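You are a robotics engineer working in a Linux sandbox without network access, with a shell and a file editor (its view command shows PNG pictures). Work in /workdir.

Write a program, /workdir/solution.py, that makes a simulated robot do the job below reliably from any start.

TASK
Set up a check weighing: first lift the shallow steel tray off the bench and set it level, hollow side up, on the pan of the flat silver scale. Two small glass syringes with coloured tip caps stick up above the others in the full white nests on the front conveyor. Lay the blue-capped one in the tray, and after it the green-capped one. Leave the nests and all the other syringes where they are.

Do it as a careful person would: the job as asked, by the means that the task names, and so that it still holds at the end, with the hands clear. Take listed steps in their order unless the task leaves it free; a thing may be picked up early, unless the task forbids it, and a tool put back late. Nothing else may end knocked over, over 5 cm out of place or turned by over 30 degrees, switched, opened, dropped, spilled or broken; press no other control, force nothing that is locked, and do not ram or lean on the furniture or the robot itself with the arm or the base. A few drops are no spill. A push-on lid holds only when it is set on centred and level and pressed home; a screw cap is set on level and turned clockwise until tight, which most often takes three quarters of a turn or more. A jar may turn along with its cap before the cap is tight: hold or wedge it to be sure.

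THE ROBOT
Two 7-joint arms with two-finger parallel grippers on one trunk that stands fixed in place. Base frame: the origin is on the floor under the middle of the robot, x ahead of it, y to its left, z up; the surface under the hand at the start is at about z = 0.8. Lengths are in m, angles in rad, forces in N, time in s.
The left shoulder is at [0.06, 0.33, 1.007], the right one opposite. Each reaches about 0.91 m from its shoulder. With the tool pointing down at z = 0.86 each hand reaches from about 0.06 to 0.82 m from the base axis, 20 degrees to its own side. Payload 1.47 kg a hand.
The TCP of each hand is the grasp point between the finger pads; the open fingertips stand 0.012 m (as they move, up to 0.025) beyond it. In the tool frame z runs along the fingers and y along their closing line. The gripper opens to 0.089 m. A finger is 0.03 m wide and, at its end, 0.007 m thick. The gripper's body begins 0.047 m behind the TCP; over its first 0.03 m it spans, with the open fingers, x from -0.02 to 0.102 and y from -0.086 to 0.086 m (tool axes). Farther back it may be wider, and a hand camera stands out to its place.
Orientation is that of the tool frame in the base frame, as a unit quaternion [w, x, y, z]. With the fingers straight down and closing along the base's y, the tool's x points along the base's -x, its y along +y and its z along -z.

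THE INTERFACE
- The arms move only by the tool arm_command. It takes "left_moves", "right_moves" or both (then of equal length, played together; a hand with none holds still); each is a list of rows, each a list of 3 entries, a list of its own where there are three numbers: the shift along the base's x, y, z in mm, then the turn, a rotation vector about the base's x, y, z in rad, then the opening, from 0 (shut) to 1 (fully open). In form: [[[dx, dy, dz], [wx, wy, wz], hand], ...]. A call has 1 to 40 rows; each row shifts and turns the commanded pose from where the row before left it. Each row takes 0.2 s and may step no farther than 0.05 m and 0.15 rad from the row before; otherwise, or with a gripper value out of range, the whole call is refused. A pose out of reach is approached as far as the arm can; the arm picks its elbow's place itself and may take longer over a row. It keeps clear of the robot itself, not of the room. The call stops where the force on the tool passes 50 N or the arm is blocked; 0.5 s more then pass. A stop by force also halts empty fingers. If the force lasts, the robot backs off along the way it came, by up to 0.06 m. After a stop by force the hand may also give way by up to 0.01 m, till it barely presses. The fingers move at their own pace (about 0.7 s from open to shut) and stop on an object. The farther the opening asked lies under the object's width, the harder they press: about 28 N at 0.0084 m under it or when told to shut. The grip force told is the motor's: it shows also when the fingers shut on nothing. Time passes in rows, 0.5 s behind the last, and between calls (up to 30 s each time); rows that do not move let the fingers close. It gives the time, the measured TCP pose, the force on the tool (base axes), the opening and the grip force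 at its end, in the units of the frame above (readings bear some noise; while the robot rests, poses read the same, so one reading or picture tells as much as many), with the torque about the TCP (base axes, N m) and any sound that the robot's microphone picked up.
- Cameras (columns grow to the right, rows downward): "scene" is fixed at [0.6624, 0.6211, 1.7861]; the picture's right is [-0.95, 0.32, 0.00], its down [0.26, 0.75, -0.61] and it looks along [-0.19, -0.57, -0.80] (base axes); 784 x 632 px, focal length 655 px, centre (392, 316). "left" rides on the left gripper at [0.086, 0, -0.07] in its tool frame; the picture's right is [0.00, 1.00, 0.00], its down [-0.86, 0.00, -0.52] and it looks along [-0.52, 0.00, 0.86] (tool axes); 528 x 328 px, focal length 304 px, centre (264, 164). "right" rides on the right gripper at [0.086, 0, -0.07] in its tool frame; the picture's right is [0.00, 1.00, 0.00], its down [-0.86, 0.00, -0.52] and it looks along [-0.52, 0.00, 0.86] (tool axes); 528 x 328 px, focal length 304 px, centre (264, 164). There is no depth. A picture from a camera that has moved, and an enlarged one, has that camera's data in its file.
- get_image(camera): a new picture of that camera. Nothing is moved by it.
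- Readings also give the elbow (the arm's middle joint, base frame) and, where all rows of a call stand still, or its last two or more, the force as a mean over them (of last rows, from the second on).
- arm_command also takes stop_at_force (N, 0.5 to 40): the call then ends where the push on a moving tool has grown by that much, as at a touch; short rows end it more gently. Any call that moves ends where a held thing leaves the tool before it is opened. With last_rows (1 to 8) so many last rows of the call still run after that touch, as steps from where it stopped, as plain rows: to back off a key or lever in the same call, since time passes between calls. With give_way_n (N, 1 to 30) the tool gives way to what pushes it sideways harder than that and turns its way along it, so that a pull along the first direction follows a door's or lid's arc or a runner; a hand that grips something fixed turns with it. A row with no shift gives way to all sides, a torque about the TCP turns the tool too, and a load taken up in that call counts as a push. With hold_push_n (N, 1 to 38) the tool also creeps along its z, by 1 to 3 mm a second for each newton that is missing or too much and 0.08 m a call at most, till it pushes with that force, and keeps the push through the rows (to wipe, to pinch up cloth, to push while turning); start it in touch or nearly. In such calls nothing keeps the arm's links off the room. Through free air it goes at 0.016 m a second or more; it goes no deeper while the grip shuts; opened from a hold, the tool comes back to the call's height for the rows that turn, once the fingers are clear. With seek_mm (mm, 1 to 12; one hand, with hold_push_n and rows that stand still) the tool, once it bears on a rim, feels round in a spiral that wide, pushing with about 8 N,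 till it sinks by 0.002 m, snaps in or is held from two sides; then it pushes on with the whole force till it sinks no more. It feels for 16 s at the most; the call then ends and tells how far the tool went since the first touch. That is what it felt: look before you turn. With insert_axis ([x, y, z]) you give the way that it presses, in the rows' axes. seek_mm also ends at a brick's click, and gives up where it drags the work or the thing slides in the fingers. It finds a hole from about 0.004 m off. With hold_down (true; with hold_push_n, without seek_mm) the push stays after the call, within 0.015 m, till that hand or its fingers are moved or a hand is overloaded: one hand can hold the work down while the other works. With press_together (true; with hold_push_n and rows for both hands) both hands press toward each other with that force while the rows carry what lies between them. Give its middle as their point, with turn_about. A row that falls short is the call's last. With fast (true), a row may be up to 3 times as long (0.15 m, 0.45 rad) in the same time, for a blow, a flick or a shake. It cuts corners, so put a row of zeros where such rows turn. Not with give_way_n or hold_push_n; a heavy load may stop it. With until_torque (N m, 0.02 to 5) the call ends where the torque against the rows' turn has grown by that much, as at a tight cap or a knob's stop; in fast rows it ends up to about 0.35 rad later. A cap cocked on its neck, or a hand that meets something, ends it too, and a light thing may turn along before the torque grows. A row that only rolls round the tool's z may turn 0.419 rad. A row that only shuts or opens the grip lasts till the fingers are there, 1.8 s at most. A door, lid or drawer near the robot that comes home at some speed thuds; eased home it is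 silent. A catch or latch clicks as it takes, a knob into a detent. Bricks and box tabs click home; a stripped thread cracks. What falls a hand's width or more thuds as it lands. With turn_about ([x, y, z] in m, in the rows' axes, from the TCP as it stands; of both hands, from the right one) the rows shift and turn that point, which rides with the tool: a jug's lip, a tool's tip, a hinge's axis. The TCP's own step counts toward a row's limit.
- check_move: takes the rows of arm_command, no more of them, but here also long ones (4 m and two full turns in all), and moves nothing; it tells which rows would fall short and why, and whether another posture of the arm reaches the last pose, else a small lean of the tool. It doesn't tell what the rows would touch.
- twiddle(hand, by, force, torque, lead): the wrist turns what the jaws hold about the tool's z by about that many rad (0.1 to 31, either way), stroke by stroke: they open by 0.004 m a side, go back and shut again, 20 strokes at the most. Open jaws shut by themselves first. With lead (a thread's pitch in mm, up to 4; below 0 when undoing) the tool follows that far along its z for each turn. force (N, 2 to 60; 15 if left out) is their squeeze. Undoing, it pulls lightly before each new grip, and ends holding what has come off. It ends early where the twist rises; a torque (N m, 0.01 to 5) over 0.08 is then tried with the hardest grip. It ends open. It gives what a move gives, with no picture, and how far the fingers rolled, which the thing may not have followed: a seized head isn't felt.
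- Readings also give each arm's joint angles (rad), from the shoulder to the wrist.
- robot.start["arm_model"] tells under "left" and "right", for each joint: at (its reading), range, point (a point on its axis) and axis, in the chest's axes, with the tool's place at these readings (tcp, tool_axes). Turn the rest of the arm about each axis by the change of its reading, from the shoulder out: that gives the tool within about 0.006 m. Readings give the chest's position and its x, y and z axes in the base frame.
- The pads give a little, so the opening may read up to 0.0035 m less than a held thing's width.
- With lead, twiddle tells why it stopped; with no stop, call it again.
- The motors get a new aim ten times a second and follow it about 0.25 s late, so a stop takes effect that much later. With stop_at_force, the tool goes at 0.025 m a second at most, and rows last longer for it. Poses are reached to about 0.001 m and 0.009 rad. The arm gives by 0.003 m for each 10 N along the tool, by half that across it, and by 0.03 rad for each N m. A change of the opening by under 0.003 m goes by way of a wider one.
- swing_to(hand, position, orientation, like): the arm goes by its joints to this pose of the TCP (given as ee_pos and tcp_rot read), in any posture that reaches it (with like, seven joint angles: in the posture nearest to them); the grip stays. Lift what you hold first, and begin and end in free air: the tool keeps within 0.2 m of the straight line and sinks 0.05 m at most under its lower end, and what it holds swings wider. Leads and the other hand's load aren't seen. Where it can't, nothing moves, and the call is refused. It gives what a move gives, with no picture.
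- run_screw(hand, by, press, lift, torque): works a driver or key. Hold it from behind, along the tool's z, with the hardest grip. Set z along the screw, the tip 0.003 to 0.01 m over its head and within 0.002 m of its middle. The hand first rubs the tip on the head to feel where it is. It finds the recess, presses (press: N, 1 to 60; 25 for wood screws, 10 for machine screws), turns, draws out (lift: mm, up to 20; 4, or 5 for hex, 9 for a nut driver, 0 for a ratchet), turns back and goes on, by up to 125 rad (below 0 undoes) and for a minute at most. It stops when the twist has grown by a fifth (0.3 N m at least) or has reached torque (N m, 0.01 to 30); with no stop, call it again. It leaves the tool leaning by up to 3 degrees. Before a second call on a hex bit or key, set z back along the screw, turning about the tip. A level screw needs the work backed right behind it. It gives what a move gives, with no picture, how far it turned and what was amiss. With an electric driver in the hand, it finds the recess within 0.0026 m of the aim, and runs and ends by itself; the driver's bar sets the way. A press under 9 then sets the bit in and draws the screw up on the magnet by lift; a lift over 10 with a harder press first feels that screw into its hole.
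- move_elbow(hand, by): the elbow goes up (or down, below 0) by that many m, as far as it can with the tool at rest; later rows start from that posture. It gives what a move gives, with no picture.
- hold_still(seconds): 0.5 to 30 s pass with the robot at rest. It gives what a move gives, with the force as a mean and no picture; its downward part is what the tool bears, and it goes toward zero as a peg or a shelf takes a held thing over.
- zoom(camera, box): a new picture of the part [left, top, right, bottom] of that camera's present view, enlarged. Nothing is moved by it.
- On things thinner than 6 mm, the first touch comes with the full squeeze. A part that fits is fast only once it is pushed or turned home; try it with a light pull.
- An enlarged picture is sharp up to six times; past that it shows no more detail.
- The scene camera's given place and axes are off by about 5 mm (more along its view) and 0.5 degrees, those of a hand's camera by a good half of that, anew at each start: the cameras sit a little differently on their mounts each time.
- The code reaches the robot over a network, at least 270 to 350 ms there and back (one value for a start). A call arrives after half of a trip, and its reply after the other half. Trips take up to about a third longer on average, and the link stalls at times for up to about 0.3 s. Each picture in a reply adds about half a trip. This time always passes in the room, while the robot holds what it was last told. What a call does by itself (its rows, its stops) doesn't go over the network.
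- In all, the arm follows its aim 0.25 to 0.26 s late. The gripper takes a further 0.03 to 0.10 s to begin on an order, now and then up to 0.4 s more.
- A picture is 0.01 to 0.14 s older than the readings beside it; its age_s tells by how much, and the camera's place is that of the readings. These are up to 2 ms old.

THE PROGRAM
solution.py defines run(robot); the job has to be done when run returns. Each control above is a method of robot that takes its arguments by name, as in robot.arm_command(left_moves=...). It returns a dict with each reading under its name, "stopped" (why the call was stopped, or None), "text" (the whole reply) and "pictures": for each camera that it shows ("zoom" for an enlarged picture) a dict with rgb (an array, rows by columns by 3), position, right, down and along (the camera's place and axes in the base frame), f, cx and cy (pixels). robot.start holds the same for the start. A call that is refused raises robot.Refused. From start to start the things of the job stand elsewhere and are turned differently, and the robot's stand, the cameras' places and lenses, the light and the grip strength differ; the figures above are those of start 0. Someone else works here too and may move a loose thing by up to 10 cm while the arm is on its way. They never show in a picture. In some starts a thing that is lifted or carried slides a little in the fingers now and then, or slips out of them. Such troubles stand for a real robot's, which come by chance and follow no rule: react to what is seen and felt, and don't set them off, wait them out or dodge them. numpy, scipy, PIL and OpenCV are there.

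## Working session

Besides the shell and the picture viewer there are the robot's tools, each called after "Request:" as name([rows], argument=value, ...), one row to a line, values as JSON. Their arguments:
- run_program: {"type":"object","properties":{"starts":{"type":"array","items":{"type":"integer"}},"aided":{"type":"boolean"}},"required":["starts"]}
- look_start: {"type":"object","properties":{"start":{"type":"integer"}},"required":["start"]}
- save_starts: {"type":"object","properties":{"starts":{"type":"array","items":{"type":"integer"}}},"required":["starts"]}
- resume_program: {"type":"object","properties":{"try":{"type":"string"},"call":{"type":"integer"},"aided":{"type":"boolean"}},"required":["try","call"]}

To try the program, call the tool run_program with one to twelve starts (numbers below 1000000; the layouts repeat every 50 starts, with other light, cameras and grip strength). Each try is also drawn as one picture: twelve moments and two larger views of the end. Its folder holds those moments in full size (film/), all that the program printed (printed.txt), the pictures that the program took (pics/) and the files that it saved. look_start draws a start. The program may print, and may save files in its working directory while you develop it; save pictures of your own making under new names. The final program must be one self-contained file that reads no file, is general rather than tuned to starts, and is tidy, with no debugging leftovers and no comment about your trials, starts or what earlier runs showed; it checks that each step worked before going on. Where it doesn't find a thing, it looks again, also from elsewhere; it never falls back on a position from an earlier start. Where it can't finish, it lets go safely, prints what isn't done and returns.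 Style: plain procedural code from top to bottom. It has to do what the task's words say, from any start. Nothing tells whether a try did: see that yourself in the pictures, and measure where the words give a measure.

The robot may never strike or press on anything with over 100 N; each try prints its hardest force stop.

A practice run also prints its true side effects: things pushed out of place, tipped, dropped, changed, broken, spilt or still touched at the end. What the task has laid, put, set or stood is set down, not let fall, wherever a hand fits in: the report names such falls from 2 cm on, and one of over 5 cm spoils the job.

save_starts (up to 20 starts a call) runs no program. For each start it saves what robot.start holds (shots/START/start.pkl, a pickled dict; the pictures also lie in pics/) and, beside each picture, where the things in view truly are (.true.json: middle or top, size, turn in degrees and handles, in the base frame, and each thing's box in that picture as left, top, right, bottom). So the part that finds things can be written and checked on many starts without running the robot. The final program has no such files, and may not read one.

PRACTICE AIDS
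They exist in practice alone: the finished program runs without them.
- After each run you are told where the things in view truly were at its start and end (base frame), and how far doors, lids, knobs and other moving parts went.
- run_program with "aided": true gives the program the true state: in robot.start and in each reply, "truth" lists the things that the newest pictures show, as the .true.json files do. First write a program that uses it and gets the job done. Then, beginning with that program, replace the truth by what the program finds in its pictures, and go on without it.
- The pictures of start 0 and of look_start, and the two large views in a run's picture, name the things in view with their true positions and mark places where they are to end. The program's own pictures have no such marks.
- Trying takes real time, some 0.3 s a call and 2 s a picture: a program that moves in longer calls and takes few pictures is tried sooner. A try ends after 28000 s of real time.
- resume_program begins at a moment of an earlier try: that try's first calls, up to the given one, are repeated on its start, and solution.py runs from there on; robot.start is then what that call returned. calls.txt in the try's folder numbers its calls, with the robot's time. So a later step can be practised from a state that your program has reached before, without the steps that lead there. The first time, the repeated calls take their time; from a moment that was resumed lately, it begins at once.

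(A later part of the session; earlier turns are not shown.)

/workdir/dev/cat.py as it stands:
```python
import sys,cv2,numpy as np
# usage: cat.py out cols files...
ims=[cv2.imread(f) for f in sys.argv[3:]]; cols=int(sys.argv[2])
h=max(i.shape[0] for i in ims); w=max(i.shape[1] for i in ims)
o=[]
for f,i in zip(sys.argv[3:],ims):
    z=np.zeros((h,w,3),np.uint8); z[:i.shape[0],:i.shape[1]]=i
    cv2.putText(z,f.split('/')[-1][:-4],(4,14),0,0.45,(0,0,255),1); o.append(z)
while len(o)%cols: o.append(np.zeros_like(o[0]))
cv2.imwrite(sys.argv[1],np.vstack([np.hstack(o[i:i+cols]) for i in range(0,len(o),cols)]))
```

View /tmp/a.png

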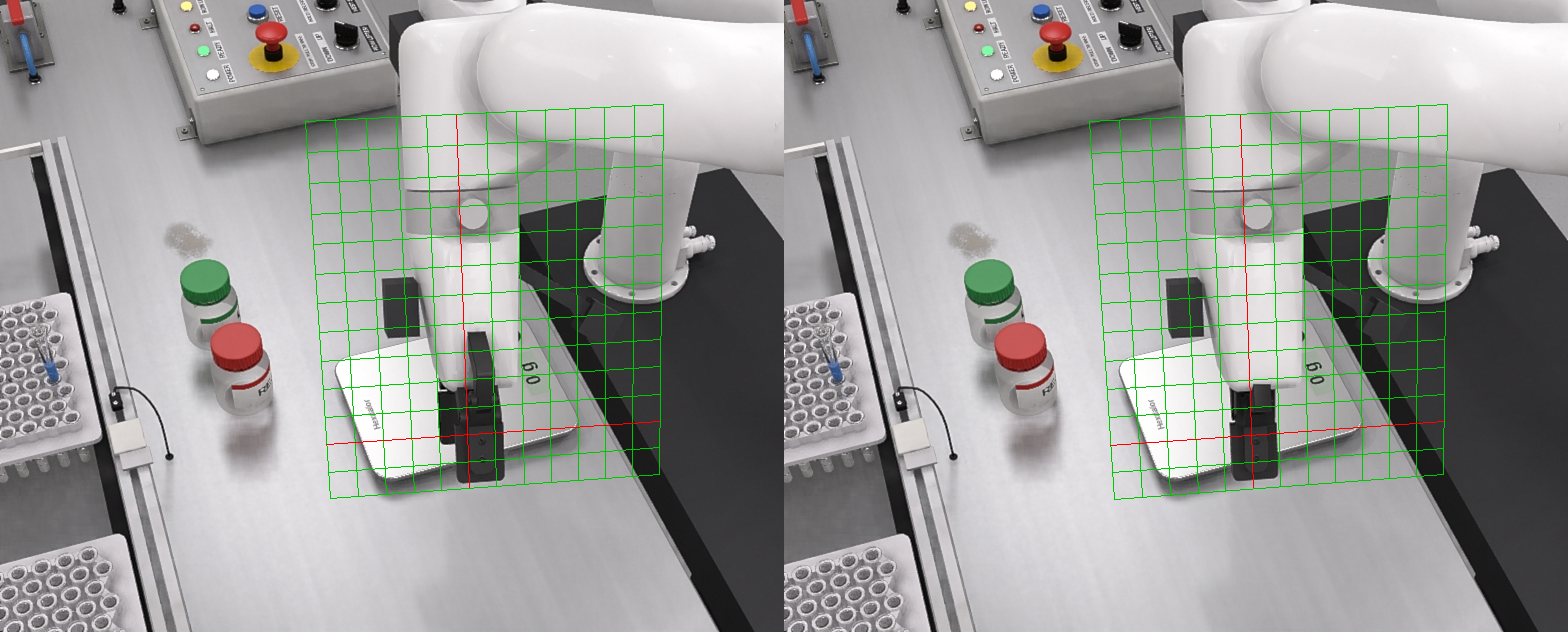

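```bash
cd /workdir; head -8 runs/004_start0/printed.txt | cut -c1-260; P=runs/004_start0/pics; python3 dev/cat.py /tmp/b.png 2 $P/011_left.png $P/018_left.png $P/026_left.png $P/033_left.png
cat > dev/kin.py <<'E'
import pickle,numpy as np
from scipy.spatial.transform import Rotation as Rot
d=pickle.load(open('/workdir/shots/0/start.pkl','rb')); M=d['arm_model']; CH=np.array([0,0,1.007])
DOWN=np.diag([-1.,1,-1])
def Rz(a): return Rot.from_euler('z',a,degrees=True).as_matrix()
def Ry(a): return Rot.from_euler('y',a,degrees=True).as_matrix()
def fk(h,q):
    m=M[h]; R=np.eye(3); t=np.zeros(3); pts=[];ax=[]
    for i in range(7):
        p=np.array(m['point'][i]); a=np.array(m['axis'][i]); a/=np.linalg.norm(a)
        pts.append(R@p+t+CH); ax.append(R@a)
        Q=Rot.from_rotvec(a*(q[i]-m['at'][i])).as_matrix()
        t=t+R@(p-Q@p); R=R@Q
    return R@np.array(m['tcp'])+t+CH,R@np.array(m['tool_axes']).T,pts,ax
def ik(h,p,R,q,it=60):
    q=np.array(q,float); rg=np.array(M[h]['range'])
    for _ in range(it):
        p0,R0,pts,ax=fk(h,q)
        e=np.r_[p-p0,0.3*Rot.from_matrix(R@R0.T).as_rotvec()]
        if np.linalg.norm(e)<1e-4: break
        J=np.array([np.r_[np.cross(a,p0-c),0.3*a] for a,c in zip(ax,pts)]).T
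        dq=J.T@np.linalg.solve(J@J.T+1e-4*np.eye(6),e); dq*=min(1,0.2/np.abs(dq).max())
        q=np.clip(q+dq,rg[:,0],rg[:,1])
    return q,np.linalg.norm(e)
def path(h,wps,q=None,verbose=True):
    q=np.array(M[h]['at']) if q is None else q
    p0,R0,_,_=fk(h,q)
    for p,R in wps:
        p=np.array(p); w=Rot.from_matrix(R@R0.T).as_rotvec(); n=int(max(np.linalg.norm(p-p0)/0.02,np.linalg.norm(w)/0.07))+1
        worst=0;mdq=0
        for i in range(1,n+1):
            q1,e=ik(h,p0+(p-p0)*i/n,Rot.from_rotvec(w*i/n).as_matrix()@R0,q); worst=max(worst,e); mdq=max(mdq,np.abs(q1-q).max()); q=q1
        p0,R0=p,R
        if verbose: print(h,np.round(p,3),np.round(q,2),'err %.3f dq %.2f'%(worst,mdq),'elbow',np.round(fk(h,q)[2][3],2),'wrist',np.round(fk(h,q)[2][4],2))
    return q
if __name__=='__main__':
    for h,S in [('right',(0.741,-0.159)),('right',(0.791,-0.259)),('left',(0.741,0.084)),('left',(0.791,0.184))]:
      for th in (45,):
        G=Ry(-th)@DOWN
        path(h,[((S[0]-0.1,S[1],1.05),G),((S[0]-0.02,S[1],0.96),G),((0.5,S[1]/2,1.0),DOWN),((0.38,-0.15,0.83),Rz(0 if h=='right' else -30)@Ry(85-th)@DOWN)])
        print()
E
python3 dev/kin.py
```

```text
[0.18523417 0.59436899 0.78256873] [ 0.23284099  0.74712709 -0.62256421]
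left [0.5 0.1 1.1] -> [0.4549, 0.1259, 1.1058] [0.045, 0.098, 0.944, 0.311] None 2.0 [-0.2, -1.3, 0.2] 0.0889 [1.3, 0.098, -0.552, 1.623, -0.51, 1.745, -2.616]
left [0.5 0.1 1.1] -> [0.4546, 0.1261, 1.1056] [0.046, 0.099, 0.944, 0.311] None 6.2 [-0.3, 0.9, 0.1] 0.0001 [1.302, 0.094, -0.552, 1.627, -0.511, 1.744, -2.615]
left [0.42 0.06 0.86] -> [0.3748, 0.0857, 0.866] [-0.019, -0.039, 0.991, -0.129] None 11.4 [0.1, 0.8, 0.1] 0.0001 [1.33, -0.202, -0.763, 2.567, 0.162, 0.611, -2.621]
left [0.42 0.06 0.84] -> [0.3751, 0.0867, 0.8456] [-0.019, -0.039, 0.991, -0.129] None 12.6 [0.2, 0.1, 0.4] 0.0001 [1.368, -0.14, -0.798, 2.585, 0.258, 0.552, -2.705]
left [0.42  0.06  0.805] -> [0.3742, 0.0863, 0.8251] [-0.018, -0.039, 0.991, -0.13] stopped in row 12 (left hand): the force on the tool changed by as much as was asked; the commanded pose now lies on the row's line, as far along as the tool got 16.6 [0.6, 0.4
time_s: 16.6
left_ee_pos: [0.3742, 0.0863, 0.8251]
right [ 0.641 -0.159  1.05 ] [ 0.58  0.01 -0.29  2.1  -0.67  0.34 -2.28] err 0.000 dq 0.10 elbow [ 0.11 -0.31  1.3 ] wrist [ 0.43 -0.22  1.19]
right [ 0.721 -0.159  0.96 ] [ 0.51  0.38 -0.31  1.91 -0.63  0.13 -2.28] err 0.000 dq 0.05 elbow [ 0.2  -0.27  1.26] wrist [ 0.51 -0.22  1.1 ]
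right [ 0.5  -0.08  1.  ] [ 0.47  0.1   0.05  1.82 -0.01  1.22 -2.62] err 0.000 dq 0.10 elbow [ 0.13 -0.29  1.29] wrist [ 0.43 -0.12  1.25]
right [ 0.38 -0.15  0.83] [ 0.35  0.38  0.02  1.99  0.23  1.43 -2.88] err 0.000 dq 0.04 elbow [ 0.21 -0.28  1.26] wrist [ 0.48 -0.17  1.07]

right [ 0.691 -0.259  1.05 ] [ 0.55  0.1  -0.45  2.06 -0.2   0.22 -2.85] err 0.000 dq 0.09 elbow [ 0.14 -0.31  1.29] wrist [ 0.47 -0.28  1.17]
right [ 0.771 -0.259  0.96 ] [ 0.35  0.47 -0.26  1.82  0.06  0.08 -3.04] err 0.000 dq 0.06 elbow [ 0.23 -0.28  1.24] wrist [ 0.54 -0.27  1.08]
right [ 0.5  -0.13  1.  ] [ 0.7   0.03 -0.28  1.91  0.01  1.2  -2.72] err 0.000 dq 0.07 elbow [ 0.11 -0.3   1.3 ] wrist [ 0.43 -0.16  1.25]
right [ 0.38 -0.15  0.83] [ 0.61  0.4  -0.26  1.99  0.31  1.46 -2.96] err 0.000 dq 0.05 elbow [ 0.2  -0.25  1.26] wrist [ 0.48 -0.16  1.07]

left [0.641 0.084 1.05 ] [ 1.22  0.14 -0.81  1.99 -0.58  0.39 -2.22] err 0.000 dq 0.08 elbow [0.12 0.27 1.29] wrist [0.43 0.14 1.19]
left [0.721 0.084 0.96 ] [ 0.9   0.51 -0.6   1.81 -0.26  0.18 -2.43] err 0.000 dq 0.06 elbow [0.2  0.21 1.24] wrist [0.51 0.13 1.09]
left [0.5   0.042 1.   ] [ 0.92  0.18 -0.38  1.74  0.07  1.24 -2.61] err 0.000 dq 0.09 elbow [0.14 0.26 1.29] wrist [0.43 0.08 1.25]
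left [ 0.38 -0.15  0.83] [ 0.83  1.35  0.28  0.33  0.01  2.1  -2.68] err 0.014 dq 0.38 elbow [0.25 0.1  1.02] wrist [ 0.48 -0.16  1.06]

left [0.691 0.184 1.05 ] [ 1.18  0.23 -0.98  1.99 -0.06  0.26 -2.8 ] err 0.000 dq 0.14 elbow [0.14 0.26 1.29] wrist [0.47 0.21 1.17]
left [0.771 0.184 0.96 ] [ 0.71  0.57 -0.54  1.75  0.27  0.14 -3.05] err 0.000 dq 0.09 elbow [0.23 0.22 1.23] wrist [0.54 0.19 1.08]
left [0.5   0.092 1.   ] [ 1.16  0.11 -0.69  1.85  0.07  1.21 -2.7 ] err 0.000 dq 0.08 elbow [0.12 0.28 1.29] wrist [0.43 0.12 1.25]
left [ 0.38 -0.15  0.83] [ 0.82  1.33  0.28  0.36  0.02  2.09 -2.68] err 0.014 dq 0.51 elbow [0.25 0.1  1.03] wrist [ 0.48 -0.16  1.06]
```

View /tmp/b.png

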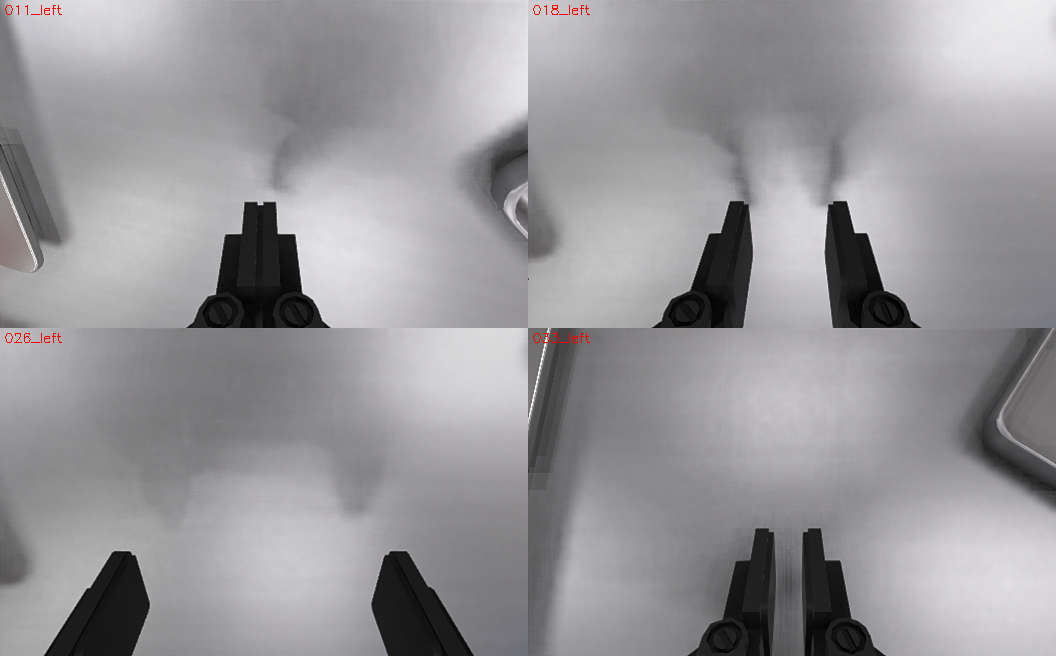

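```bash
cd /workdir; cat > solution.py <<'E'
import numpy as np, cv2, pickle
from scipy.spatial.transform import Rotation as Rot
DOWN=np.diag([-1.,1,-1])
def Rz(a): return Rot.from_euler('z',a,degrees=True).as_matrix()
def Ry(a): return Rot.from_euler('y',a,degrees=True).as_matrix()
def proj(c,p):
    d=np.asarray(p)-c['position']; z=d@c['along']
    return np.array([c['cx']+c['f']*(d@c['right'])/z,c['cy']+c['f']*(d@c['down'])/z])
def pose(r,h):
    q=r[h+'_tcp_rot']; return np.array(r[h+'_ee_pos']),Rot.from_quat([q[1],q[2],q[3],q[0]]).as_matrix()
CMD={}
def move(robot,h,p,R,g,step=0.04,turn=0.12,**k):
    p=np.array(p,float)
    p0,R0=CMD[h]; d=np.array(p)-p0; w=Rot.from_matrix(R@R0.T).as_rotvec()
    n=int(max(np.linalg.norm(d)/step,np.linalg.norm(w)/turn))+1
    r=robot.arm_command(**{h+'_moves':[[list(d*1000/n),list(w/n),g]]*n},**k)
    pm,Rm=pose(r,h); e=np.linalg.norm(pm-p); a=np.linalg.norm(Rot.from_matrix(R@Rm.T).as_rotvec())
    CMD[h]=pose(r,h) if r['stopped'] or e>0.004 or a>0.03 else (np.array(p),R)
    print(h,np.round(p,3),'e %.4f %.3f'%(e,a),r['stopped'],r['time_s'],r[h+'_wrist_force'],r[h+'_torque'],r[h+'_grip_width'],r[h+'_grasp_force'],np.round(r[h+'_joint angles'],2))
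    extra=[l for l in r['text'].split('\n') if not l.startswith(('left_','right_','time_s','chest','left joints','right joints'))]
    if extra: print('   ',extra)
    return r
def truth(robot,name,cam='scene'):
    r=robot.get_image(camera=cam)
    for t in r['truth']:
        if t['name']==name:
            print('   T',name,t.get('centre',t.get('top')),t['yaw'],t.get('tilt')); return t
def zoomat(robot,p,s):
    u,v=proj(robot.start['pictures']['scene'],p)
    try: robot.zoom(camera='scene',box=[int(max(u-s,0)),int(max(v-s,0)),int(min(u+s,784)),int(min(v+s,632))])
    except robot.Refused as e: print(e)
def run(robot):
    r=robot.start
    for h in('left','right'): CMD[h]=pose(r,h)
    PARK={'left':[0.33,0.36,1.15],'right':[0.33,-0.45,1.15]}
    move(robot,'right',PARK['right'],DOWN,1)
    pan=truth(robot,'check scale pan')['top']
    t=truth(robot,'steel tray')
    for i in range(3):
        psi=(t['yaw'])%180
        R=Rz(psi)@DOWN; side=1 if R[1,1]>0 else -1
        c=np.array(t['centre']); gp=c+side*0.053*R[:,1]
        move(robot,'left',[gp[0],gp[1],0.90],R,0.35)
        t2=truth(robot,'steel tray','left')
        if np.allclose(t2['centre'],t['centre'],atol=0.002): break
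        t=t2
    move(robot,'left',[gp[0],gp[1],0.85],R,0.35)
    move(robot,'left',[gp[0],gp[1],0.8305],R,0.35,step=0.005,stop_at_force=3)
    truth(robot,'steel tray','left')
    move(robot,'left',[gp[0],gp[1],0.8305],R,0)
    truth(robot,'steel tray','left')
    move(robot,'left',[gp[0],gp[1],0.875],R,0,step=0.01)
    r=robot.hold_still(seconds=1); print(r['left_wrist_force'],r['left_torque'])
    truth(robot,'steel tray','left')
    R=Rz(90)@DOWN; gp=np.array(pan)+side*0.053*R[:,1]
    move(robot,'left',[gp[0],gp[1],0.875],R,0,step=0.02,turn=0.08)
    truth(robot,'steel tray','left'); zoomat(robot,pan,90)
    move(robot,'left',[gp[0],gp[1],0.835],R,0,step=0.003,stop_at_force=3)
    truth(robot,'steel tray','left')
    p=CMD['left'][0]
    move(robot,'left',p,R,0.3)
    move(robot,'left',p+[0,0,0.08],R,0.3,step=0.02)
    move(robot,'left',PARK['left'],DOWN,1)
    t=truth(robot,'steel tray'); zoomat(robot,pan,90)
    th=40; d=0.011
    for name,h,sg in(('blue capped syringe','right',-1),('green capped syringe','left',1)):
        s=truth(robot,name); c=np.array(s['centre'])
        G=Ry(-th)@DOWN
        C=np.array([-0.015,0,0.025])
        gp=np.array([c[0]+d,c[1],0.953])-G@C
        move(robot,h,gp+[-0.06,0,0.06],G,0.4)
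        truth(robot,name,h)
        move(robot,h,gp+[-0.03,0,0.0],G,0.4,step=0.02)
        truth(robot,name,h)
        move(robot,h,gp,G,0.4,step=0.01)
        truth(robot,name,h); zoomat(robot,c,70)
        move(robot,h,gp,G,0.18)
        move(robot,h,gp,G,0.0)
        truth(robot,name,h)
        move(robot,h,gp+[0,0,0.03],G,0,step=0.01)
        truth(robot,name,h)
        P=Rz(sg*90)@Ry(84-th)@DOWN
        tp=np.array([pan[0]+sg*0.02,pan[1]+sg*0.03,0.82])-P@C
        move(robot,h,[0.5,tp[1],1.0],Rz(sg*45)@DOWN,0,step=0.025)
        move(robot,h,tp+[0,0,0.04],P,0,step=0.025)
        truth(robot,name,h)
        move(robot,h,tp-[0,0,0.005],P,0,step=0.003,stop_at_force=2.5)
        truth(robot,name,h); zoomat(robot,pan,90)
        p=CMD[h][0]
        move(robot,h,p+[0,0,0.001],P,0.25)
        truth(robot,name,h)
        move(robot,h,p+[0,0,0.06],P,0.25,step=0.015)
        truth(robot,name,h)
        move(robot,h,PARK[h],DOWN,1)
        truth(robot,name)
    zoomat(robot,pan,90)
E
```

```text
(no output)
```

Request:
run_program(starts=[0], aided=true)

```text
start 0: the program ran to its end; ended at 110 s after 74 calls; force stops 0; side effects: steel tray was dragged, not carried; picture: runs/005_start0/film.png
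truly, at the start (base frame, m): steel tray middle [0.349, 0.256, 0.809], turned -126.0 degrees; check scale pan top [0.378, -0.15, 0.818], turned -90.0 degrees; blue capped syringe middle [0.741, -0.209, 0.948], turned -90.0 degrees; green capped syringe middle [0.741, 0.134, 0.948], turned -90.0 degrees; front left syringe nest middle [0.826, 0.075, 0.906], turned -90.0 degrees; front right syringe nest middle [0.826, -0.235, 0.906], turned -90.0 degrees; grey capped syringe middle [0.575, 0.195, 0.837], turned -90.0 degrees; check scale middle [0.36, -0.15, 0.809], turned -90.0 degrees; red pot lid middle [0.565, -0.23, 0.879], turned -90.0 degrees; blue sample rack middle [0.575, 0.22, 0.817], turned -90.0 degrees; check scale tare button middle [0.274, -0.205, 0.819], slid to -0.0 (shut 0.0, open 0.002); reject pot middle [0.565, -0.23, 0.841], turned -90.0 degrees; green pot lid middle [0.575, -0.33, 0.879], turned -90.0 degrees
truly, at the end (base frame, m): steel tray middle [0.309, 0.198, 0.809], turned -124.0 degrees; check scale pan top [0.378, -0.15, 0.818], turned -90.0 degrees; blue capped syringe middle [0.358, -0.173, 0.824], turned -180.0 degrees; green capped syringe middle [0.398, -0.126, 0.824], turned 0.0 degrees; front left syringe nest middle [0.826, 0.075, 0.906], turned -90.0 degrees; front right syringe nest middle [0.826, -0.235, 0.906], turned -90.0 degrees; red emergency stop button middle [0.407, -0.695, 0.907], slid to 0.0 (shut 0.0, open 0.007); row lifter switch middle [0.312, -0.695, 0.888], turned to 45.0 degrees (shut -45.0, open 45.0); green pot lid middle [0.575, -0.33, 0.879], turned -90.0 degrees; check scale tare button middle [0.274, -0.205, 0.819], slid to -0.0 (shut 0.0, open 0.002); quality sample pot middle [0.575, -0.33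, 0.841], turned -90.0 degrees; red pot lid middle [0.565, -0.23, 0.879], turned -90.0 degrees; nest stops switch middle [0.312, -0.785, 0.888], turned to -45.0 degrees (shut -45.0, open 45.0); grey capped syringe middle [0.575, 0.195, 0.837], turned -90.0 degrees; blue reset button middle [0.405, -0.785, 0.885], slid to -0.0 (shut 0.0, open 0.004); blue sample rack middle [0.575, 0.22, 0.817], turned -90.0 degrees
truly, parts that move: check scale tare button slides from 0 (shut) to 2 (open) mm: -0 at the start, -0 to -0 on the way, -0 at the end; red emergency stop button slides from 0 (shut) to 7 (open) mm: 0 at the start, 0 to 0 on the way, 0 at the end; row lifter switch turns from -45 (shut) to 45 (open) degrees: 45 at the start, 45 to 45 on the way, 45 at the end; nest stops switch turns from -45 (shut) to 45 (open) degrees: -45 at the start, -45 to -45 on the way, -45 at the end; blue reset button slides from 0 (shut) to 4 (open) mm: -0 at the start, -0 to -0 on the way, -0 at the end
 [-0.02, 0.01, -0.02] 0.0355 0.0 [ 2.61 -0.52 -2.15  1.84 -1.26  0.61 -1.95]
   T green capped syringe [0.741, 0.134, 0.948] -90.0 0
left [0.724 0.134 0.963] e 0.0011 0.009 None 81.4 [-0.2, 0.0, -0.5] [0.01, -0.03, 0.02] 0.0355 0.1 [ 2.67 -0.62 -2.17  1.72 -1.28  0.66 -2.  ]
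   T green capped syringe [0.741, 0.134, 0.948] -90.0 0
left [0.724 0.134 0.963] e 0.0015 0.007 None 83.9 [-0.8, 0.1, -1.4] [0.02, -0.01, 0.0] 0.0165 0.1 [ 2.67 -0.62 -2.17  1.72 -1.28  0.66 -2.  ]
left [0.724 0.134 0.963] e 0.0014 0.007 None 85.2 [-0.2, 0.0, 0.1] [-0.02, 0.01, 0.0] 0.0108 28.0 [ 2.67 -0.62 -2.17  1.72 -1.28  0.66 -2.  ]
   T green capped syringe [0.741, 0.135, 0.948] -90.0 0
left [0.724 0.134 0.993] e 0.0013 0.006 None 87.5 [0.5, 0.9, 0.3] [-0.02, -0.03, -0.02] 0.0108 5.2 [ 2.64 -0.6  -2.12  1.69 -1.21  0.7  -2.07]
   T green capped syringe [0.742, 0.135, 0.978] -90.0 0
left [ 0.5   -0.113  1.   ] e 0.0785 0.243 None 91.3 [-0.7, 0.1, 0.2] [0.02, -0.02, -0.04] 0.0108 27.9 [ 3.06 -1.05 -1.56  1.28 -1.23  1.71 -1.32]
    ['left hand out of reach, approached as far as the arm can: row 11 (row 11: joint 1 at its end (1 is at the shoulder); short by 0.007 m and 0.017 rad)']
left [ 0.398 -0.113  0.888] e 0.0009 0.004 None 94.4 [0.0, 0.1, -0.1] [-0.02, 0.04, 0.0] 0.0108 27.8 [ 2.52 -1.46 -1.6   2.21 -1.52  0.72  0.03]
   T green capped syringe [0.398, -0.127, 0.871] 0.0 84
left [ 0.398 -0.113  0.843] e 0.0030 0.005 stopped in row 16 (left hand): the force on the tool changed by as much as was asked; the commanded pose now lies on the row's line, as far along as the tool got 99.4 [0.4, 0.8, 0.3] [0.02, 0.0, 0.02] 0.0108 27.7 [ 2.54 -1.49 -1.7   2.2  -1.61  0.66  0.04]
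    ["stopped in row 16 (left hand): the force on the tool changed by as much as was asked; the commanded pose now lies on the row's line, as far along as the tool got"]
   T green capped syringe [0.398, -0.126, 0.828] 0.0 84
left [ 0.397 -0.113  0.847] e 0.0004 0.005 None 102.2 [-0.6, 0.2, 0.4] [0.01, 0.04, 0.0] 0.0223 0.1 [ 2.54 -1.49 -1.7   2.2  -1.61  0.66  0.04]
   T green capped syringe [0.398, -0.126, 0.824] 0.0 86
left [ 0.397 -0.113  0.906] e 0.0003 0.005 None 104.5 [-0.1, 0.3, 1.0] [0.04, 0.03, 0.02] 0.0223 0.0 [ 2.52 -1.42 -1.56  2.21 -1.46  0.73  0.02]
   T green capped syringe [0.398, -0.126, 0.824] 0.0 86
left [0.33 0.36 1.15] e 0.0006 0.010 None 109.0 [0.0, -0.2, 0.6] [-0.02, -0.04, 0.01] 0.0888 0.1 [ 1.97 -1.41 -0.48  1.92 -0.79  2.44 -1.92]
   T green capped syringe [0.398, -0.126, 0.824] 0.0 86
```

```bash
cd /workdir; head -52 runs/005_start0/printed.txt | cut -c1-230; ls runs/005_start0/pics/*.png | xargs -n1 basename | tr '\n' ' '
```

```text
right [ 0.33 -0.45  1.15] e 0.0009 0.004 None 2.6 [0.0, 0.1, 0.8] [-0.01, 0.03, 0.02] 0.0891 0.0 [ 0.91 -0.92 -0.65  1.98 -0.54  1.92 -2.87]
   T check scale pan [0.378, -0.15, 0.818] -90.0 None
   T steel tray [0.349, 0.256, 0.809] -126.0 0
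left [0.306 0.287 0.9  ] e 0.0006 0.005 None 6.4 [1.2, -0.2, 0.3] [0.03, 0.04, 0.03] 0.0307 0.1 [ 0.76 -0.86 -0.58  2.84 -0.47  1.13 -1.62]
   T steel tray [0.349, 0.256, 0.809] -126.0 0
left [0.306 0.287 0.85 ] e 0.0012 0.004 None 8.4 [1.0, 0.0, -0.4] [-0.01, -0.01, -0.05] 0.0307 0.1 [ 0.75 -0.74 -0.66  2.92 -0.54  0.92 -1.62]
left [0.306 0.287 0.83 ] e 0.0122 0.002 stopped in row 4 (left hand): the force on the tool changed by as much as was asked; the commanded pose now lies on the row's line, as far along as the tool got 9.9 [-0.1, 1.1, 2.2] [-0.01, 
    ["stopped in row 4 (left hand): the force on the tool changed by as much as was asked; the commanded pose now lies on the row's line, as far along as the tool got"]
   T steel tray [0.31, 0.198, 0.809] -125.0 0
left [0.306 0.287 0.83 ] e 0.0124 0.015 None 12.3 [-2.1, 1.2, 23.9] [0.03, 0.06, 0.0] 0.0 22.5 [ 0.74 -0.7  -0.68  2.93 -0.56  0.86 -1.62]
   T steel tray [0.314, 0.198, 0.809] -125.0 0
left [0.306 0.287 0.875] e 0.0276 0.005 stopped in row 4 (left hand): the held thing left the tool; the commanded pose is now the measured one 14.4 [0.3, -0.4, -0.1] [0.01, -0.02, -0.01] 0.0 22.9 [ 0.74 -0.74 -0.65  2.93 -0.54  0.
    ['stopped in row 4 (left hand): the held thing left the tool; the commanded pose is now the measured one']
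[0.0, -0.5, -0.3] [0.02, -0.01, -0.03]
   T steel tray [0.309, 0.198, 0.809] -124.0 0
left [ 0.325 -0.15   0.875] e 0.0012 0.004 None 22.3 [0.1, 0.2, -0.4] [0.01, 0.02, -0.02] 0.0 22.6 [ 1.29  0.36 -0.24  1.85  0.1   0.93 -0.57]
   T steel tray [0.309, 0.198, 0.809] -124.0 0
left [ 0.325 -0.15   0.835] e 0.0072 0.004 stopped in row 13 (left hand): the force on the tool changed by as much as was asked; the commanded pose now lies on the row's line, as far along as the tool got 27.1 [0.4, -0.7, 0.7] [0.
    ["stopped in row 13 (left hand): the force on the tool changed by as much as was asked; the commanded pose now lies on the row's line, as far along as the tool got"]
   T steel tray [0.309, 0.198, 0.809] -124.0 0
left [ 0.325 -0.151  0.842] e 0.0009 0.005 None 28.8 [0.7, -0.1, 2.2] [0.02, 0.01, -0.03] 0.0264 0.0 [ 1.27  0.41 -0.23  1.88  0.12  0.86 -0.58]
left [ 0.325 -0.151  0.922] e 0.0004 0.005 None 30.5 [0.6, -0.3, -0.4] [0.04, 0.0, 0.0] 0.0264 0.0 [ 1.27  0.31 -0.22  1.79  0.08  1.05 -0.55]
left [0.33 0.36 1.15] e 0.0005 0.011 None 34.2 [-0.6, -0.7, -0.2] [0.05, -0.03, 0.0] 0.0887 0.1 [ 1.18 -0.96 -0.6   2.02 -0.51  1.94 -2.54]
   T steel tray [0.309, 0.198, 0.809] -124.0 0
   T blue capped syringe [0.741, -0.209, 0.948] -90.0 0
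right [ 0.664 -0.209  1.023] e 0.0003 0.003 None 39.5 [-0.5, -0.3, 0.3] [0.01, 0.01, 0.01] 0.0355 0.0 [ 1.35  0.19 -1.16  2.09  0.06  0.3  -2.93]
   T blue capped syringe [0.741, -0.209, 0.948] -90.0 0
right [ 0.694 -0.209  0.963] e 0.0004 0.004 None 42.0 [0.2, -0.2, 0.1] [0.02, 0.01, -0.04] 0.0355 0.1 [ 0.84  0.32 -0.66  2.05  0.12  0.16 -2.98]
   T blue capped syringe [0.741, -0.209, 0.948] -90.0 0
right [ 0.724 -0.209  0.963] e 0.0003 0.004 None 44.3 [0.2, 0.1, 0.0] [-0.01, -0.02, 0.01] 0.0355 0.0 [ 0.65  0.38 -0.48  1.92  0.07  0.2  -2.94]
   T blue capped syringe [0.741, -0.209, 0.948] -90.0 0
right [ 0.724 -0.209  0.963] e 0.0005 0.004 None 46.9 [-0.4, 0.3, 0.6] [-0.04, 0.0, -0.01] 0.0156 0.0 [ 0.65  0.38 -0.48  1.92  0.07  0.2  -2.95]
right [ 0.724 -0.209  0.963] e 0.0005 0.004 None 48.1 [0.3, 0.0, -0.6] [0.02, -0.02, 0.02] 0.0109 28.5 [ 0.65  0.38 -0.48  1.92  0.07  0.2  -2.95]
   T blue capped syringe [0.741, -0.209, 0.948] -90.0 0
right [ 0.724 -0.209  0.993] e 0.0003 0.004 None 50.6 [-0.4, -0.2, 0.1] [0.01, 0.0, 0.02] 0.0109 27.9 [ 0.57  0.32 -0.41  1.89 -0.06  0.27 -2.86]
   T blue capped syringe [0.741, -0.209, 0.978] -90.0 0
right [ 0.5   -0.187  1.   ] e 0.0020 0.004 None 54.3 [-0.2, -0.1, -0.4] [0.0, -0.02, -0.03] 0.0109 28.0 [ 0.77 -0.05 -0.44  2.   -0.02  1.18 -2.02]
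right [ 0.358 -0.187  0.888] e 0.0019 0.003 None 57.2 [0.1, 0.2, -0.7] [0.02, -0.01, -0.04] 0.0109 27.8 [ 0.74 -0.46 -0.71  2.79  0.7   0.78 -2.02]
   T blue capped syringe [0.358, -0.174, 0.869] -180.0 84
right [ 0.358 -0.187  0.843] e 0.0033 0.003 stopped in row 16 (right hand): the force on the tool changed by as much as was asked; the commanded pose now lies on the row's line, as far along as the tool got 62.0 [-0.2, 0.2, 0.3] [
    ["stopped in row 16 (right hand): the force on the tool changed by as much as was asked; the commanded pose now lies on the row's line, as far along as the tool got"]
   T blue capped syringe [0.358, -0.175, 0.828] -180.0 84
right [ 0.358 -0.188  0.848] e 0.0001 0.003 None 64.9 [-0.3, -0.1, -0.1] [0.01, 0.03, 0.0] 0.0225 0.0 [ 0.85 -0.32 -0.81  2.79  0.87  0.73 -2.22]
   T blue capped syringe [0.358, -0.173, 0.824] -180.0 86
right [ 0.358 -0.188  0.907] e 0.0007 0.008 None 67.4 [-0.1, 0.2, 0.4] [0.01, -0.01, 0.0] 0.0225 0.1 [ 0.69 -0.52 -0.65  2.78  0.65  0.82 -1.94]
   T blue capped syringe [0.358, -0.173, 0.824] -180.0 86
right [ 0.33 -0.45  1.15] e 0.0009 0.006 None 72.1 [0.0, -0.3, 0.1] [0.02, 0.02, -0.01] 0.0885 0.0 [ 0.81 -0.86 -0.64  1.99 -0.49  1.88 -2.93]
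   T blue capped syringe [0.358, -0.173, 0.824] -180.0 86
   T green capped syringe [0.741, 0.134, 0.948] -90.0 0
left [0.664 0.134 1.023] e 0.0016 0.009 None 76.6 [0.4, 0.6, -0.2] [-0.01, 0.0, -0.01] 0.0355 0.1 [ 2.42 -0.35 -1.96  1.91 -1.03  0.63 -2.09]
   T green capped syringe [0.741, 0.134, 0.948] -90.0 0
left [0.694 0.134 0.963] e 0.0010 0.007 None 79.0 [0.2, -0.6, -0.3] [-0.02, 0.01, -0.02] 0.0355 0.0 [ 2.61 -0.52 -2.15  1.84 -1.26  0.61 -1.95]
000_left.png 000_right.png 000_scene.png 002_scene.png 003_scene.png 005_left.png 009_left.png 011_left.png 015_left.png 018_left.png 019_zoom.png 021_left.png 027_scene.png 028_zoom.png 029_scene.png 031_right.png 034_right.png 036_right.png 037_zoom.png 041_right.png 043_right.png 047_right.png 050_right.png 051_zoom.png 053_right.png 056_right.png 058_scene.png 059_scene.png 061_left.png 064_left.png 066_left.png 067_zoom.png 071_left.png 073_left.png 077_left.png 080_left.png 081_zoom.png 083_left.png 085_left.png 088_scene.png 089_zoom.png 
```

View /workdir/runs/005_start0/film.png

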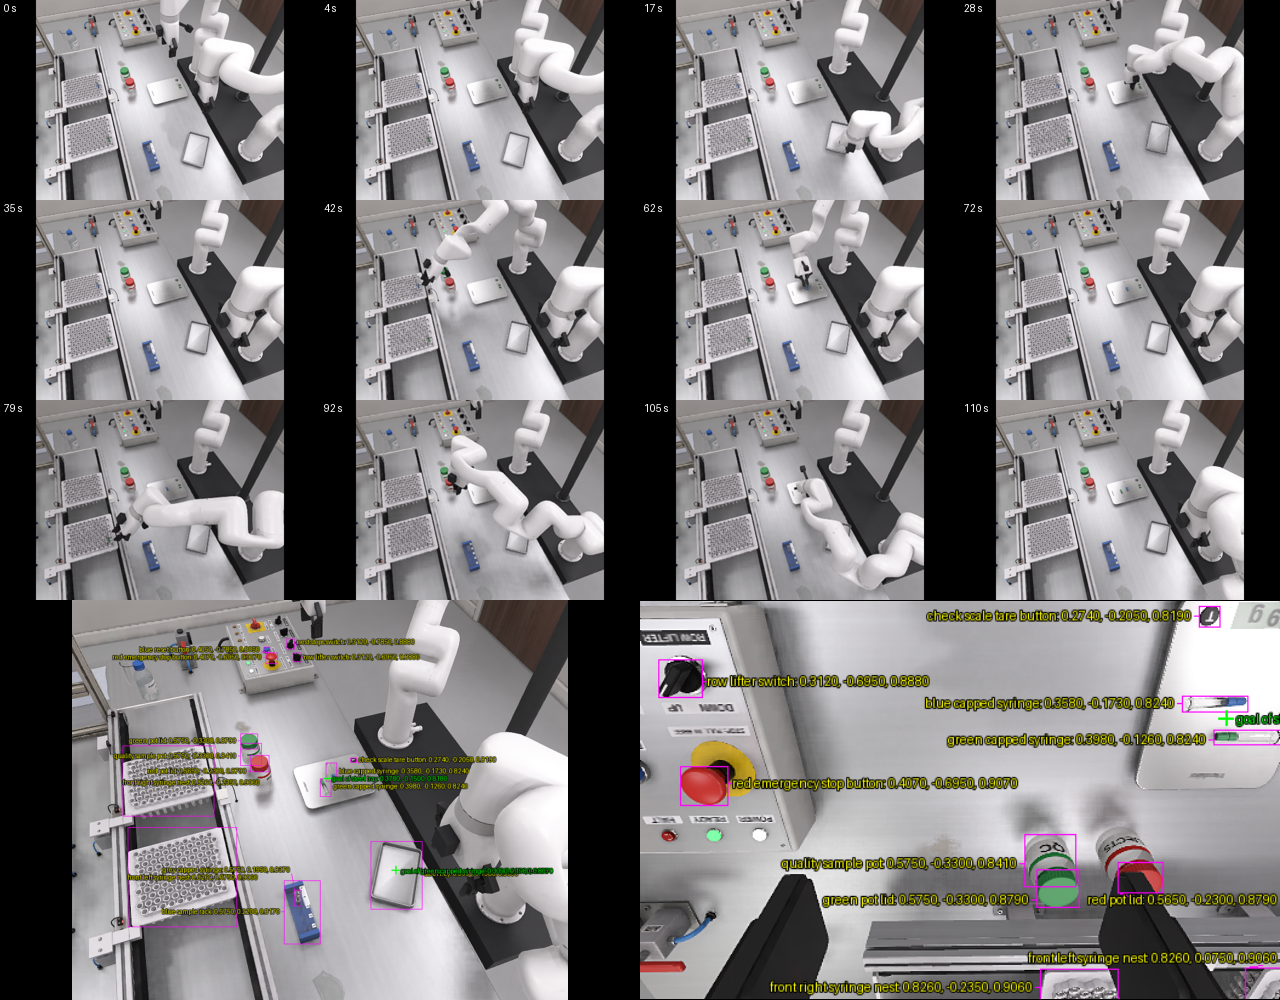

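```bash
cd /workdir; df -h . | tail -1; cat > dev/spy.py <<'E'


# ---- development wrapper (not part of the final program) ----
import pickle as _pk, sys as _sys, traceback as _tb
class _Spy:
    def __init__(s, robot):
        s.r=robot; s.start=robot.start; s.Refused=robot.Refused; s.log=[]; s.last=robot.start; s.n=0; s.truth=robot.start.get('truth')
    def __getattr__(s, name):
        f=getattr(s.r,name)
        def call(**k):
            fr=_sys._getframe(1); st=[]
            while fr and fr.f_code.co_name not in('run','<module>'):
                st.append('%s:%d'%(fr.f_code.co_name,fr.f_lineno)); fr=fr.f_back
            try: r=f(**k)
            except s.r.Refused as e:
                print('  #',name,'REFUSED',e); raise
            s.n+=1
            if 'left_ee_pos' in r: s.last=r
            if r.get('pictures'):
                s.truth=r.get('truth')
                T={t['name']:t for t in (r.get('truth') or []) if t['name'] in('steel tray','check scale','blue capped syringe','green capped syringe')}
                for cam,p in r['pictures'].items():
                    q=dict(p); q['rgb']=cv2.imencode('.png',p['rgb'])[1]
                    s.log.append(dict(n=s.n,cam=k.get('camera'),zoom=cam=='zoom',pic=q,truth=T,stack=st,read={a:b for a,b in s.last.items() if a.startswith(('left_','right_'))}))
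                print('  #%d %s %s %s'%(s.n,name,k.get('camera'),'<'.join(st[1:3])),' | '.join('%s %s %s %s'%(n[:5],t['centre'],t['yaw'],t['tilt']) for n,t in T.items() if n!='check scale' or t['yaw']!=-90))
            elif 'left_ee_pos' in r:
                h=k.get('hand') or ('left' if 'left_moves' in k else 'right')
                ex=[l[:150] for l in r['text'].split('\n') if not l.startswith(('left_','right_','time_s','chest','left joints','right joints'))]
                print('  #%d %.1fs %s %s %s'%(s.n,r['time_s'],name[:5],h[0],'<'.join(st[1:3])),r[h+'_ee_pos'],'F',r[h+'_wrist_force'],'w',r[h+'_grip_width'],r[h+'_grasp_force'],'q',[round(x,1) for x in r[h+'_joint angles']],'el %.2f'%r[h+'_elbow'][2],*ex)
            return r
        return call
_run=run
def run(robot):
    s=_Spy(robot)
    try: _run(s)
    finally:
        _pk.dump(s.log,open('log.pkl','wb'))
        print('.'*1500)
E
cat > dev/aided.py <<'E'
import numpy as np, cv2
from scipy.spatial.transform import Rotation as Rot
DOWN=np.diag([-1.,1,-1])
def Rz(a): return Rot.from_euler('z',a,degrees=True).as_matrix()
def Ry(a): return Rot.from_euler('y',a,degrees=True).as_matrix()
def proj(c,p):
    d=np.asarray(p)-c['position']; z=d@c['along']
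    return np.array([c['cx']+c['f']*(d@c['right'])/z,c['cy']+c['f']*(d@c['down'])/z])
def pose(r,h):
    q=r[h+'_tcp_rot']; return np.array(r[h+'_ee_pos']),Rot.from_quat([q[1],q[2],q[3],q[0]]).as_matrix()
CMD={}
CAM=np.array([0.086,0,-0.07])
def move(robot,h,p,R,g,step=0.04,turn=0.12,**k):
    p=np.array(p,float)
    p0,R0=CMD[h]; d=np.array(p)-p0; w=Rot.from_matrix(R@R0.T).as_rotvec()
    n=int(max(np.linalg.norm(d)/step,np.linalg.norm(w)/turn))+1
    r=robot.arm_command(**{h+'_moves':[[list(d*1000/n),list(w/n),g]]*n},**k)
    pm,Rm=pose(r,h); e=np.linalg.norm(pm-p); a=np.linalg.norm(Rot.from_matrix(R@Rm.T).as_rotvec())
    CMD[h]=pose(r,h) if r['stopped'] or e>0.004 or a>0.03 else (np.array(p),R)
    return r
def swing(robot,h,p,R,like):
    q=Rot.from_matrix(R).as_quat()
    try:
        r=robot.swing_to(hand=h,position=[float(x) for x in p],orientation=[q[3],q[0],q[1],q[2]],like=like)
        CMD[h]=(np.array(p),R)
    except robot.Refused: move(robot,h,p,R,1)
def truth(robot,name,cam='scene'):
    r=robot.get_image(camera=cam)
    for t in r['truth']:
        if t['name']==name: return t
def zoomat(robot,cam,p,s):
    c=robot.get_image(camera=cam)['pictures'][cam]; H,W=c['rgb'].shape[:2]
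    u,v=proj(c,p)
    try: robot.zoom(camera=cam,box=[int(max(u-s,0)),int(max(v-s,0)),int(min(u+s,W)),int(min(v+s,H))])
    except robot.Refused as e: print(e)
def above(robot,h,xy,hgt,psi=0,tilt=20,g=1):
    R=Rz(psi)@Ry(tilt)@DOWN
    al=R@np.array([-0.52,0,0.86]); cam=np.array([xy[0],xy[1],0.82])+al/al[2]*hgt
    return move(robot,h,cam-R@CAM,R,g)
def run(robot):
    r=robot.start
    for h in('left','right'): CMD[h]=pose(r,h)
    PARK={'left':[0.40,0.36,1.12],'right':[0.40,-0.45,1.12]}
    pan=truth(robot,'check scale pan')['top']
    above(robot,'right',pan,0.33,-10); truth(robot,'check scale pan','right')
    move(robot,'right',PARK['right'],Rz(-25)@DOWN,1)
    above(robot,'left',[0.39,0.17],0.42,10); t=truth(robot,'steel tray','left')
    for i in range(6):
        psi=(t['yaw'])%180
        R=Rz(psi)@DOWN; side=1 if R[1,1]>0 else -1
        c=np.array(t['centre']); gp=c+side*0.053*R[:,1]
        ok=True
        for z,k in ((0.97,{}),(0.86,{}),(0.8305,dict(step=0.005,stop_at_force=3))):
            r=move(robot,'left',[gp[0],gp[1],z],R,0.4,**k)
            t2=truth(robot,'steel tray','left')
            if not np.allclose(t2['centre'],t['centre'],atol=0.004): ok=False; t=t2; print('MOVED');break
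        if not ok:
            move(robot,'left',[gp[0],gp[1],0.97],R,0.4); t=truth(robot,'steel tray','left'); continue
        move(robot,'left',[gp[0],gp[1],0.8305],R,0)
        robot.hold_still(seconds=1)
        truth(robot,'steel tray','left')
        r=move(robot,'left',[gp[0],gp[1],0.87],R,0,step=0.01)
        if not r['stopped']:
            r=robot.hold_still(seconds=1); print(r['left_wrist_force'],r['left_torque'])
            truth(robot,'steel tray','left')
            R=Rz(90)@DOWN; gp=np.array(pan)+side*0.053*R[:,1]
            r=move(robot,'left',[gp[0],gp[1],0.87],R,0,step=0.02,turn=0.08)
        if not r['stopped']:
            truth(robot,'steel tray','left'); zoomat(robot,'scene',pan,90)
            r=move(robot,'left',[gp[0],gp[1],0.835],R,0,step=0.003,stop_at_force=3)
            truth(robot,'steel tray','left')
            if 'left the tool' not in (r['stopped'] or ''): break
        print('SLIP')
        truth(robot,'steel tray','left')
        p,R=CMD['left']; move(robot,'left',p+[0,0,0.12],R,0.4); t=truth(robot,'steel tray','left')
    p=CMD['left'][0]
    move(robot,'left',p,R,0.3)
    move(robot,'left',p+[0,0,0.08],R,0.3,step=0.02)
    above(robot,'left',pan,0.28,45,15); t=truth(robot,'steel tray','left')
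    move(robot,'left',PARK['left'],Rz(25)@DOWN,1)
    t=truth(robot,'steel tray')
    th=35; d=0.011
    for name,h,sg in(('blue capped syringe','right',-1),('green capped syringe','left',1)):
        s=truth(robot,name) or [x for x in robot.start['truth'] if x['name']==name][0]; c=np.array(s['centre'])
        swing(robot,h,[0.55,sg*0.22,1.12],Rz(sg*10)@Ry(-10)@DOWN,[0.3,0.0,0.0,1.7,0.0,1.1,-2.7])
        truth(robot,name,h)
        az=np.degrees(np.arctan2(c[1]-sg*0.33,c[0]-0.06))
        Z=Rz(az+sg*25)
        G=Z@Ry(-th)@DOWN
        C=np.array([-0.015,0,0.025])
        for i in range(3):
            gp=np.array([c[0],c[1],0.953])+Z@[d,0,0]-G@C
            ok=True
            for off in ([-0.06,0,0.06],[-0.035,0,0.01],[0,0,0]):
                move(robot,h,gp+Z@off,G,0.4,step=0.02)
                s=truth(robot,name,h)
                if s and not np.allclose(s['centre'],c,atol=0.003): ok=False; c=np.array(s['centre']); print('MOVED'); break
                if off[0]: zoomat(robot,h,c,75)
            if ok: break
        move(robot,h,gp,G,0.18)
        move(robot,h,gp,G,0.0)
        truth(robot,name,h)
        r=move(robot,h,gp+[0,0,0.02],G,0,step=0.01)
        truth(robot,name,h)
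        P=Rz(sg*90)@Ry(82-th)@DOWN
        tc=np.array(t['centre'])
        tp=np.array([tc[0]+sg*0.015,tc[1]+sg*0.035,0.82])-P@C
        for p,R in (([0.52,(tp[1]+c[1])/2,0.97],Rz(sg*45)@DOWN),(tp+[0,0,0.04],P)):
            if not r['stopped']: r=move(robot,h,p,R,0,step=0.025); truth(robot,name,h)
        if not r['stopped']:
            r=move(robot,h,tp-[0,0,0.005],P,0,step=0.003,stop_at_force=2.5)
            truth(robot,name,h)
        if 'left the tool' in (r['stopped'] or ''):
            print('SLIP',name); truth(robot,name,h); truth(robot,name); truth(robot,name,h)
        p,P=CMD[h]
        move(robot,h,p+[0,0,0.001],P,0.25)
        move(robot,h,p+[0,0,0.06],P,0.25,step=0.015)
        truth(robot,name,h)
        above(robot,h,p,0.24,sg*60,25); truth(robot,name,h); zoomat(robot,h,tc,110)
        move(robot,h,PARK[h],Rz(sg*25)@DOWN,1)
    truth(robot,name)
E
cat dev/aided.py dev/spy.py > solution.py
```

```text
/dev/vda        252G  1.6G   80G   2% /
```

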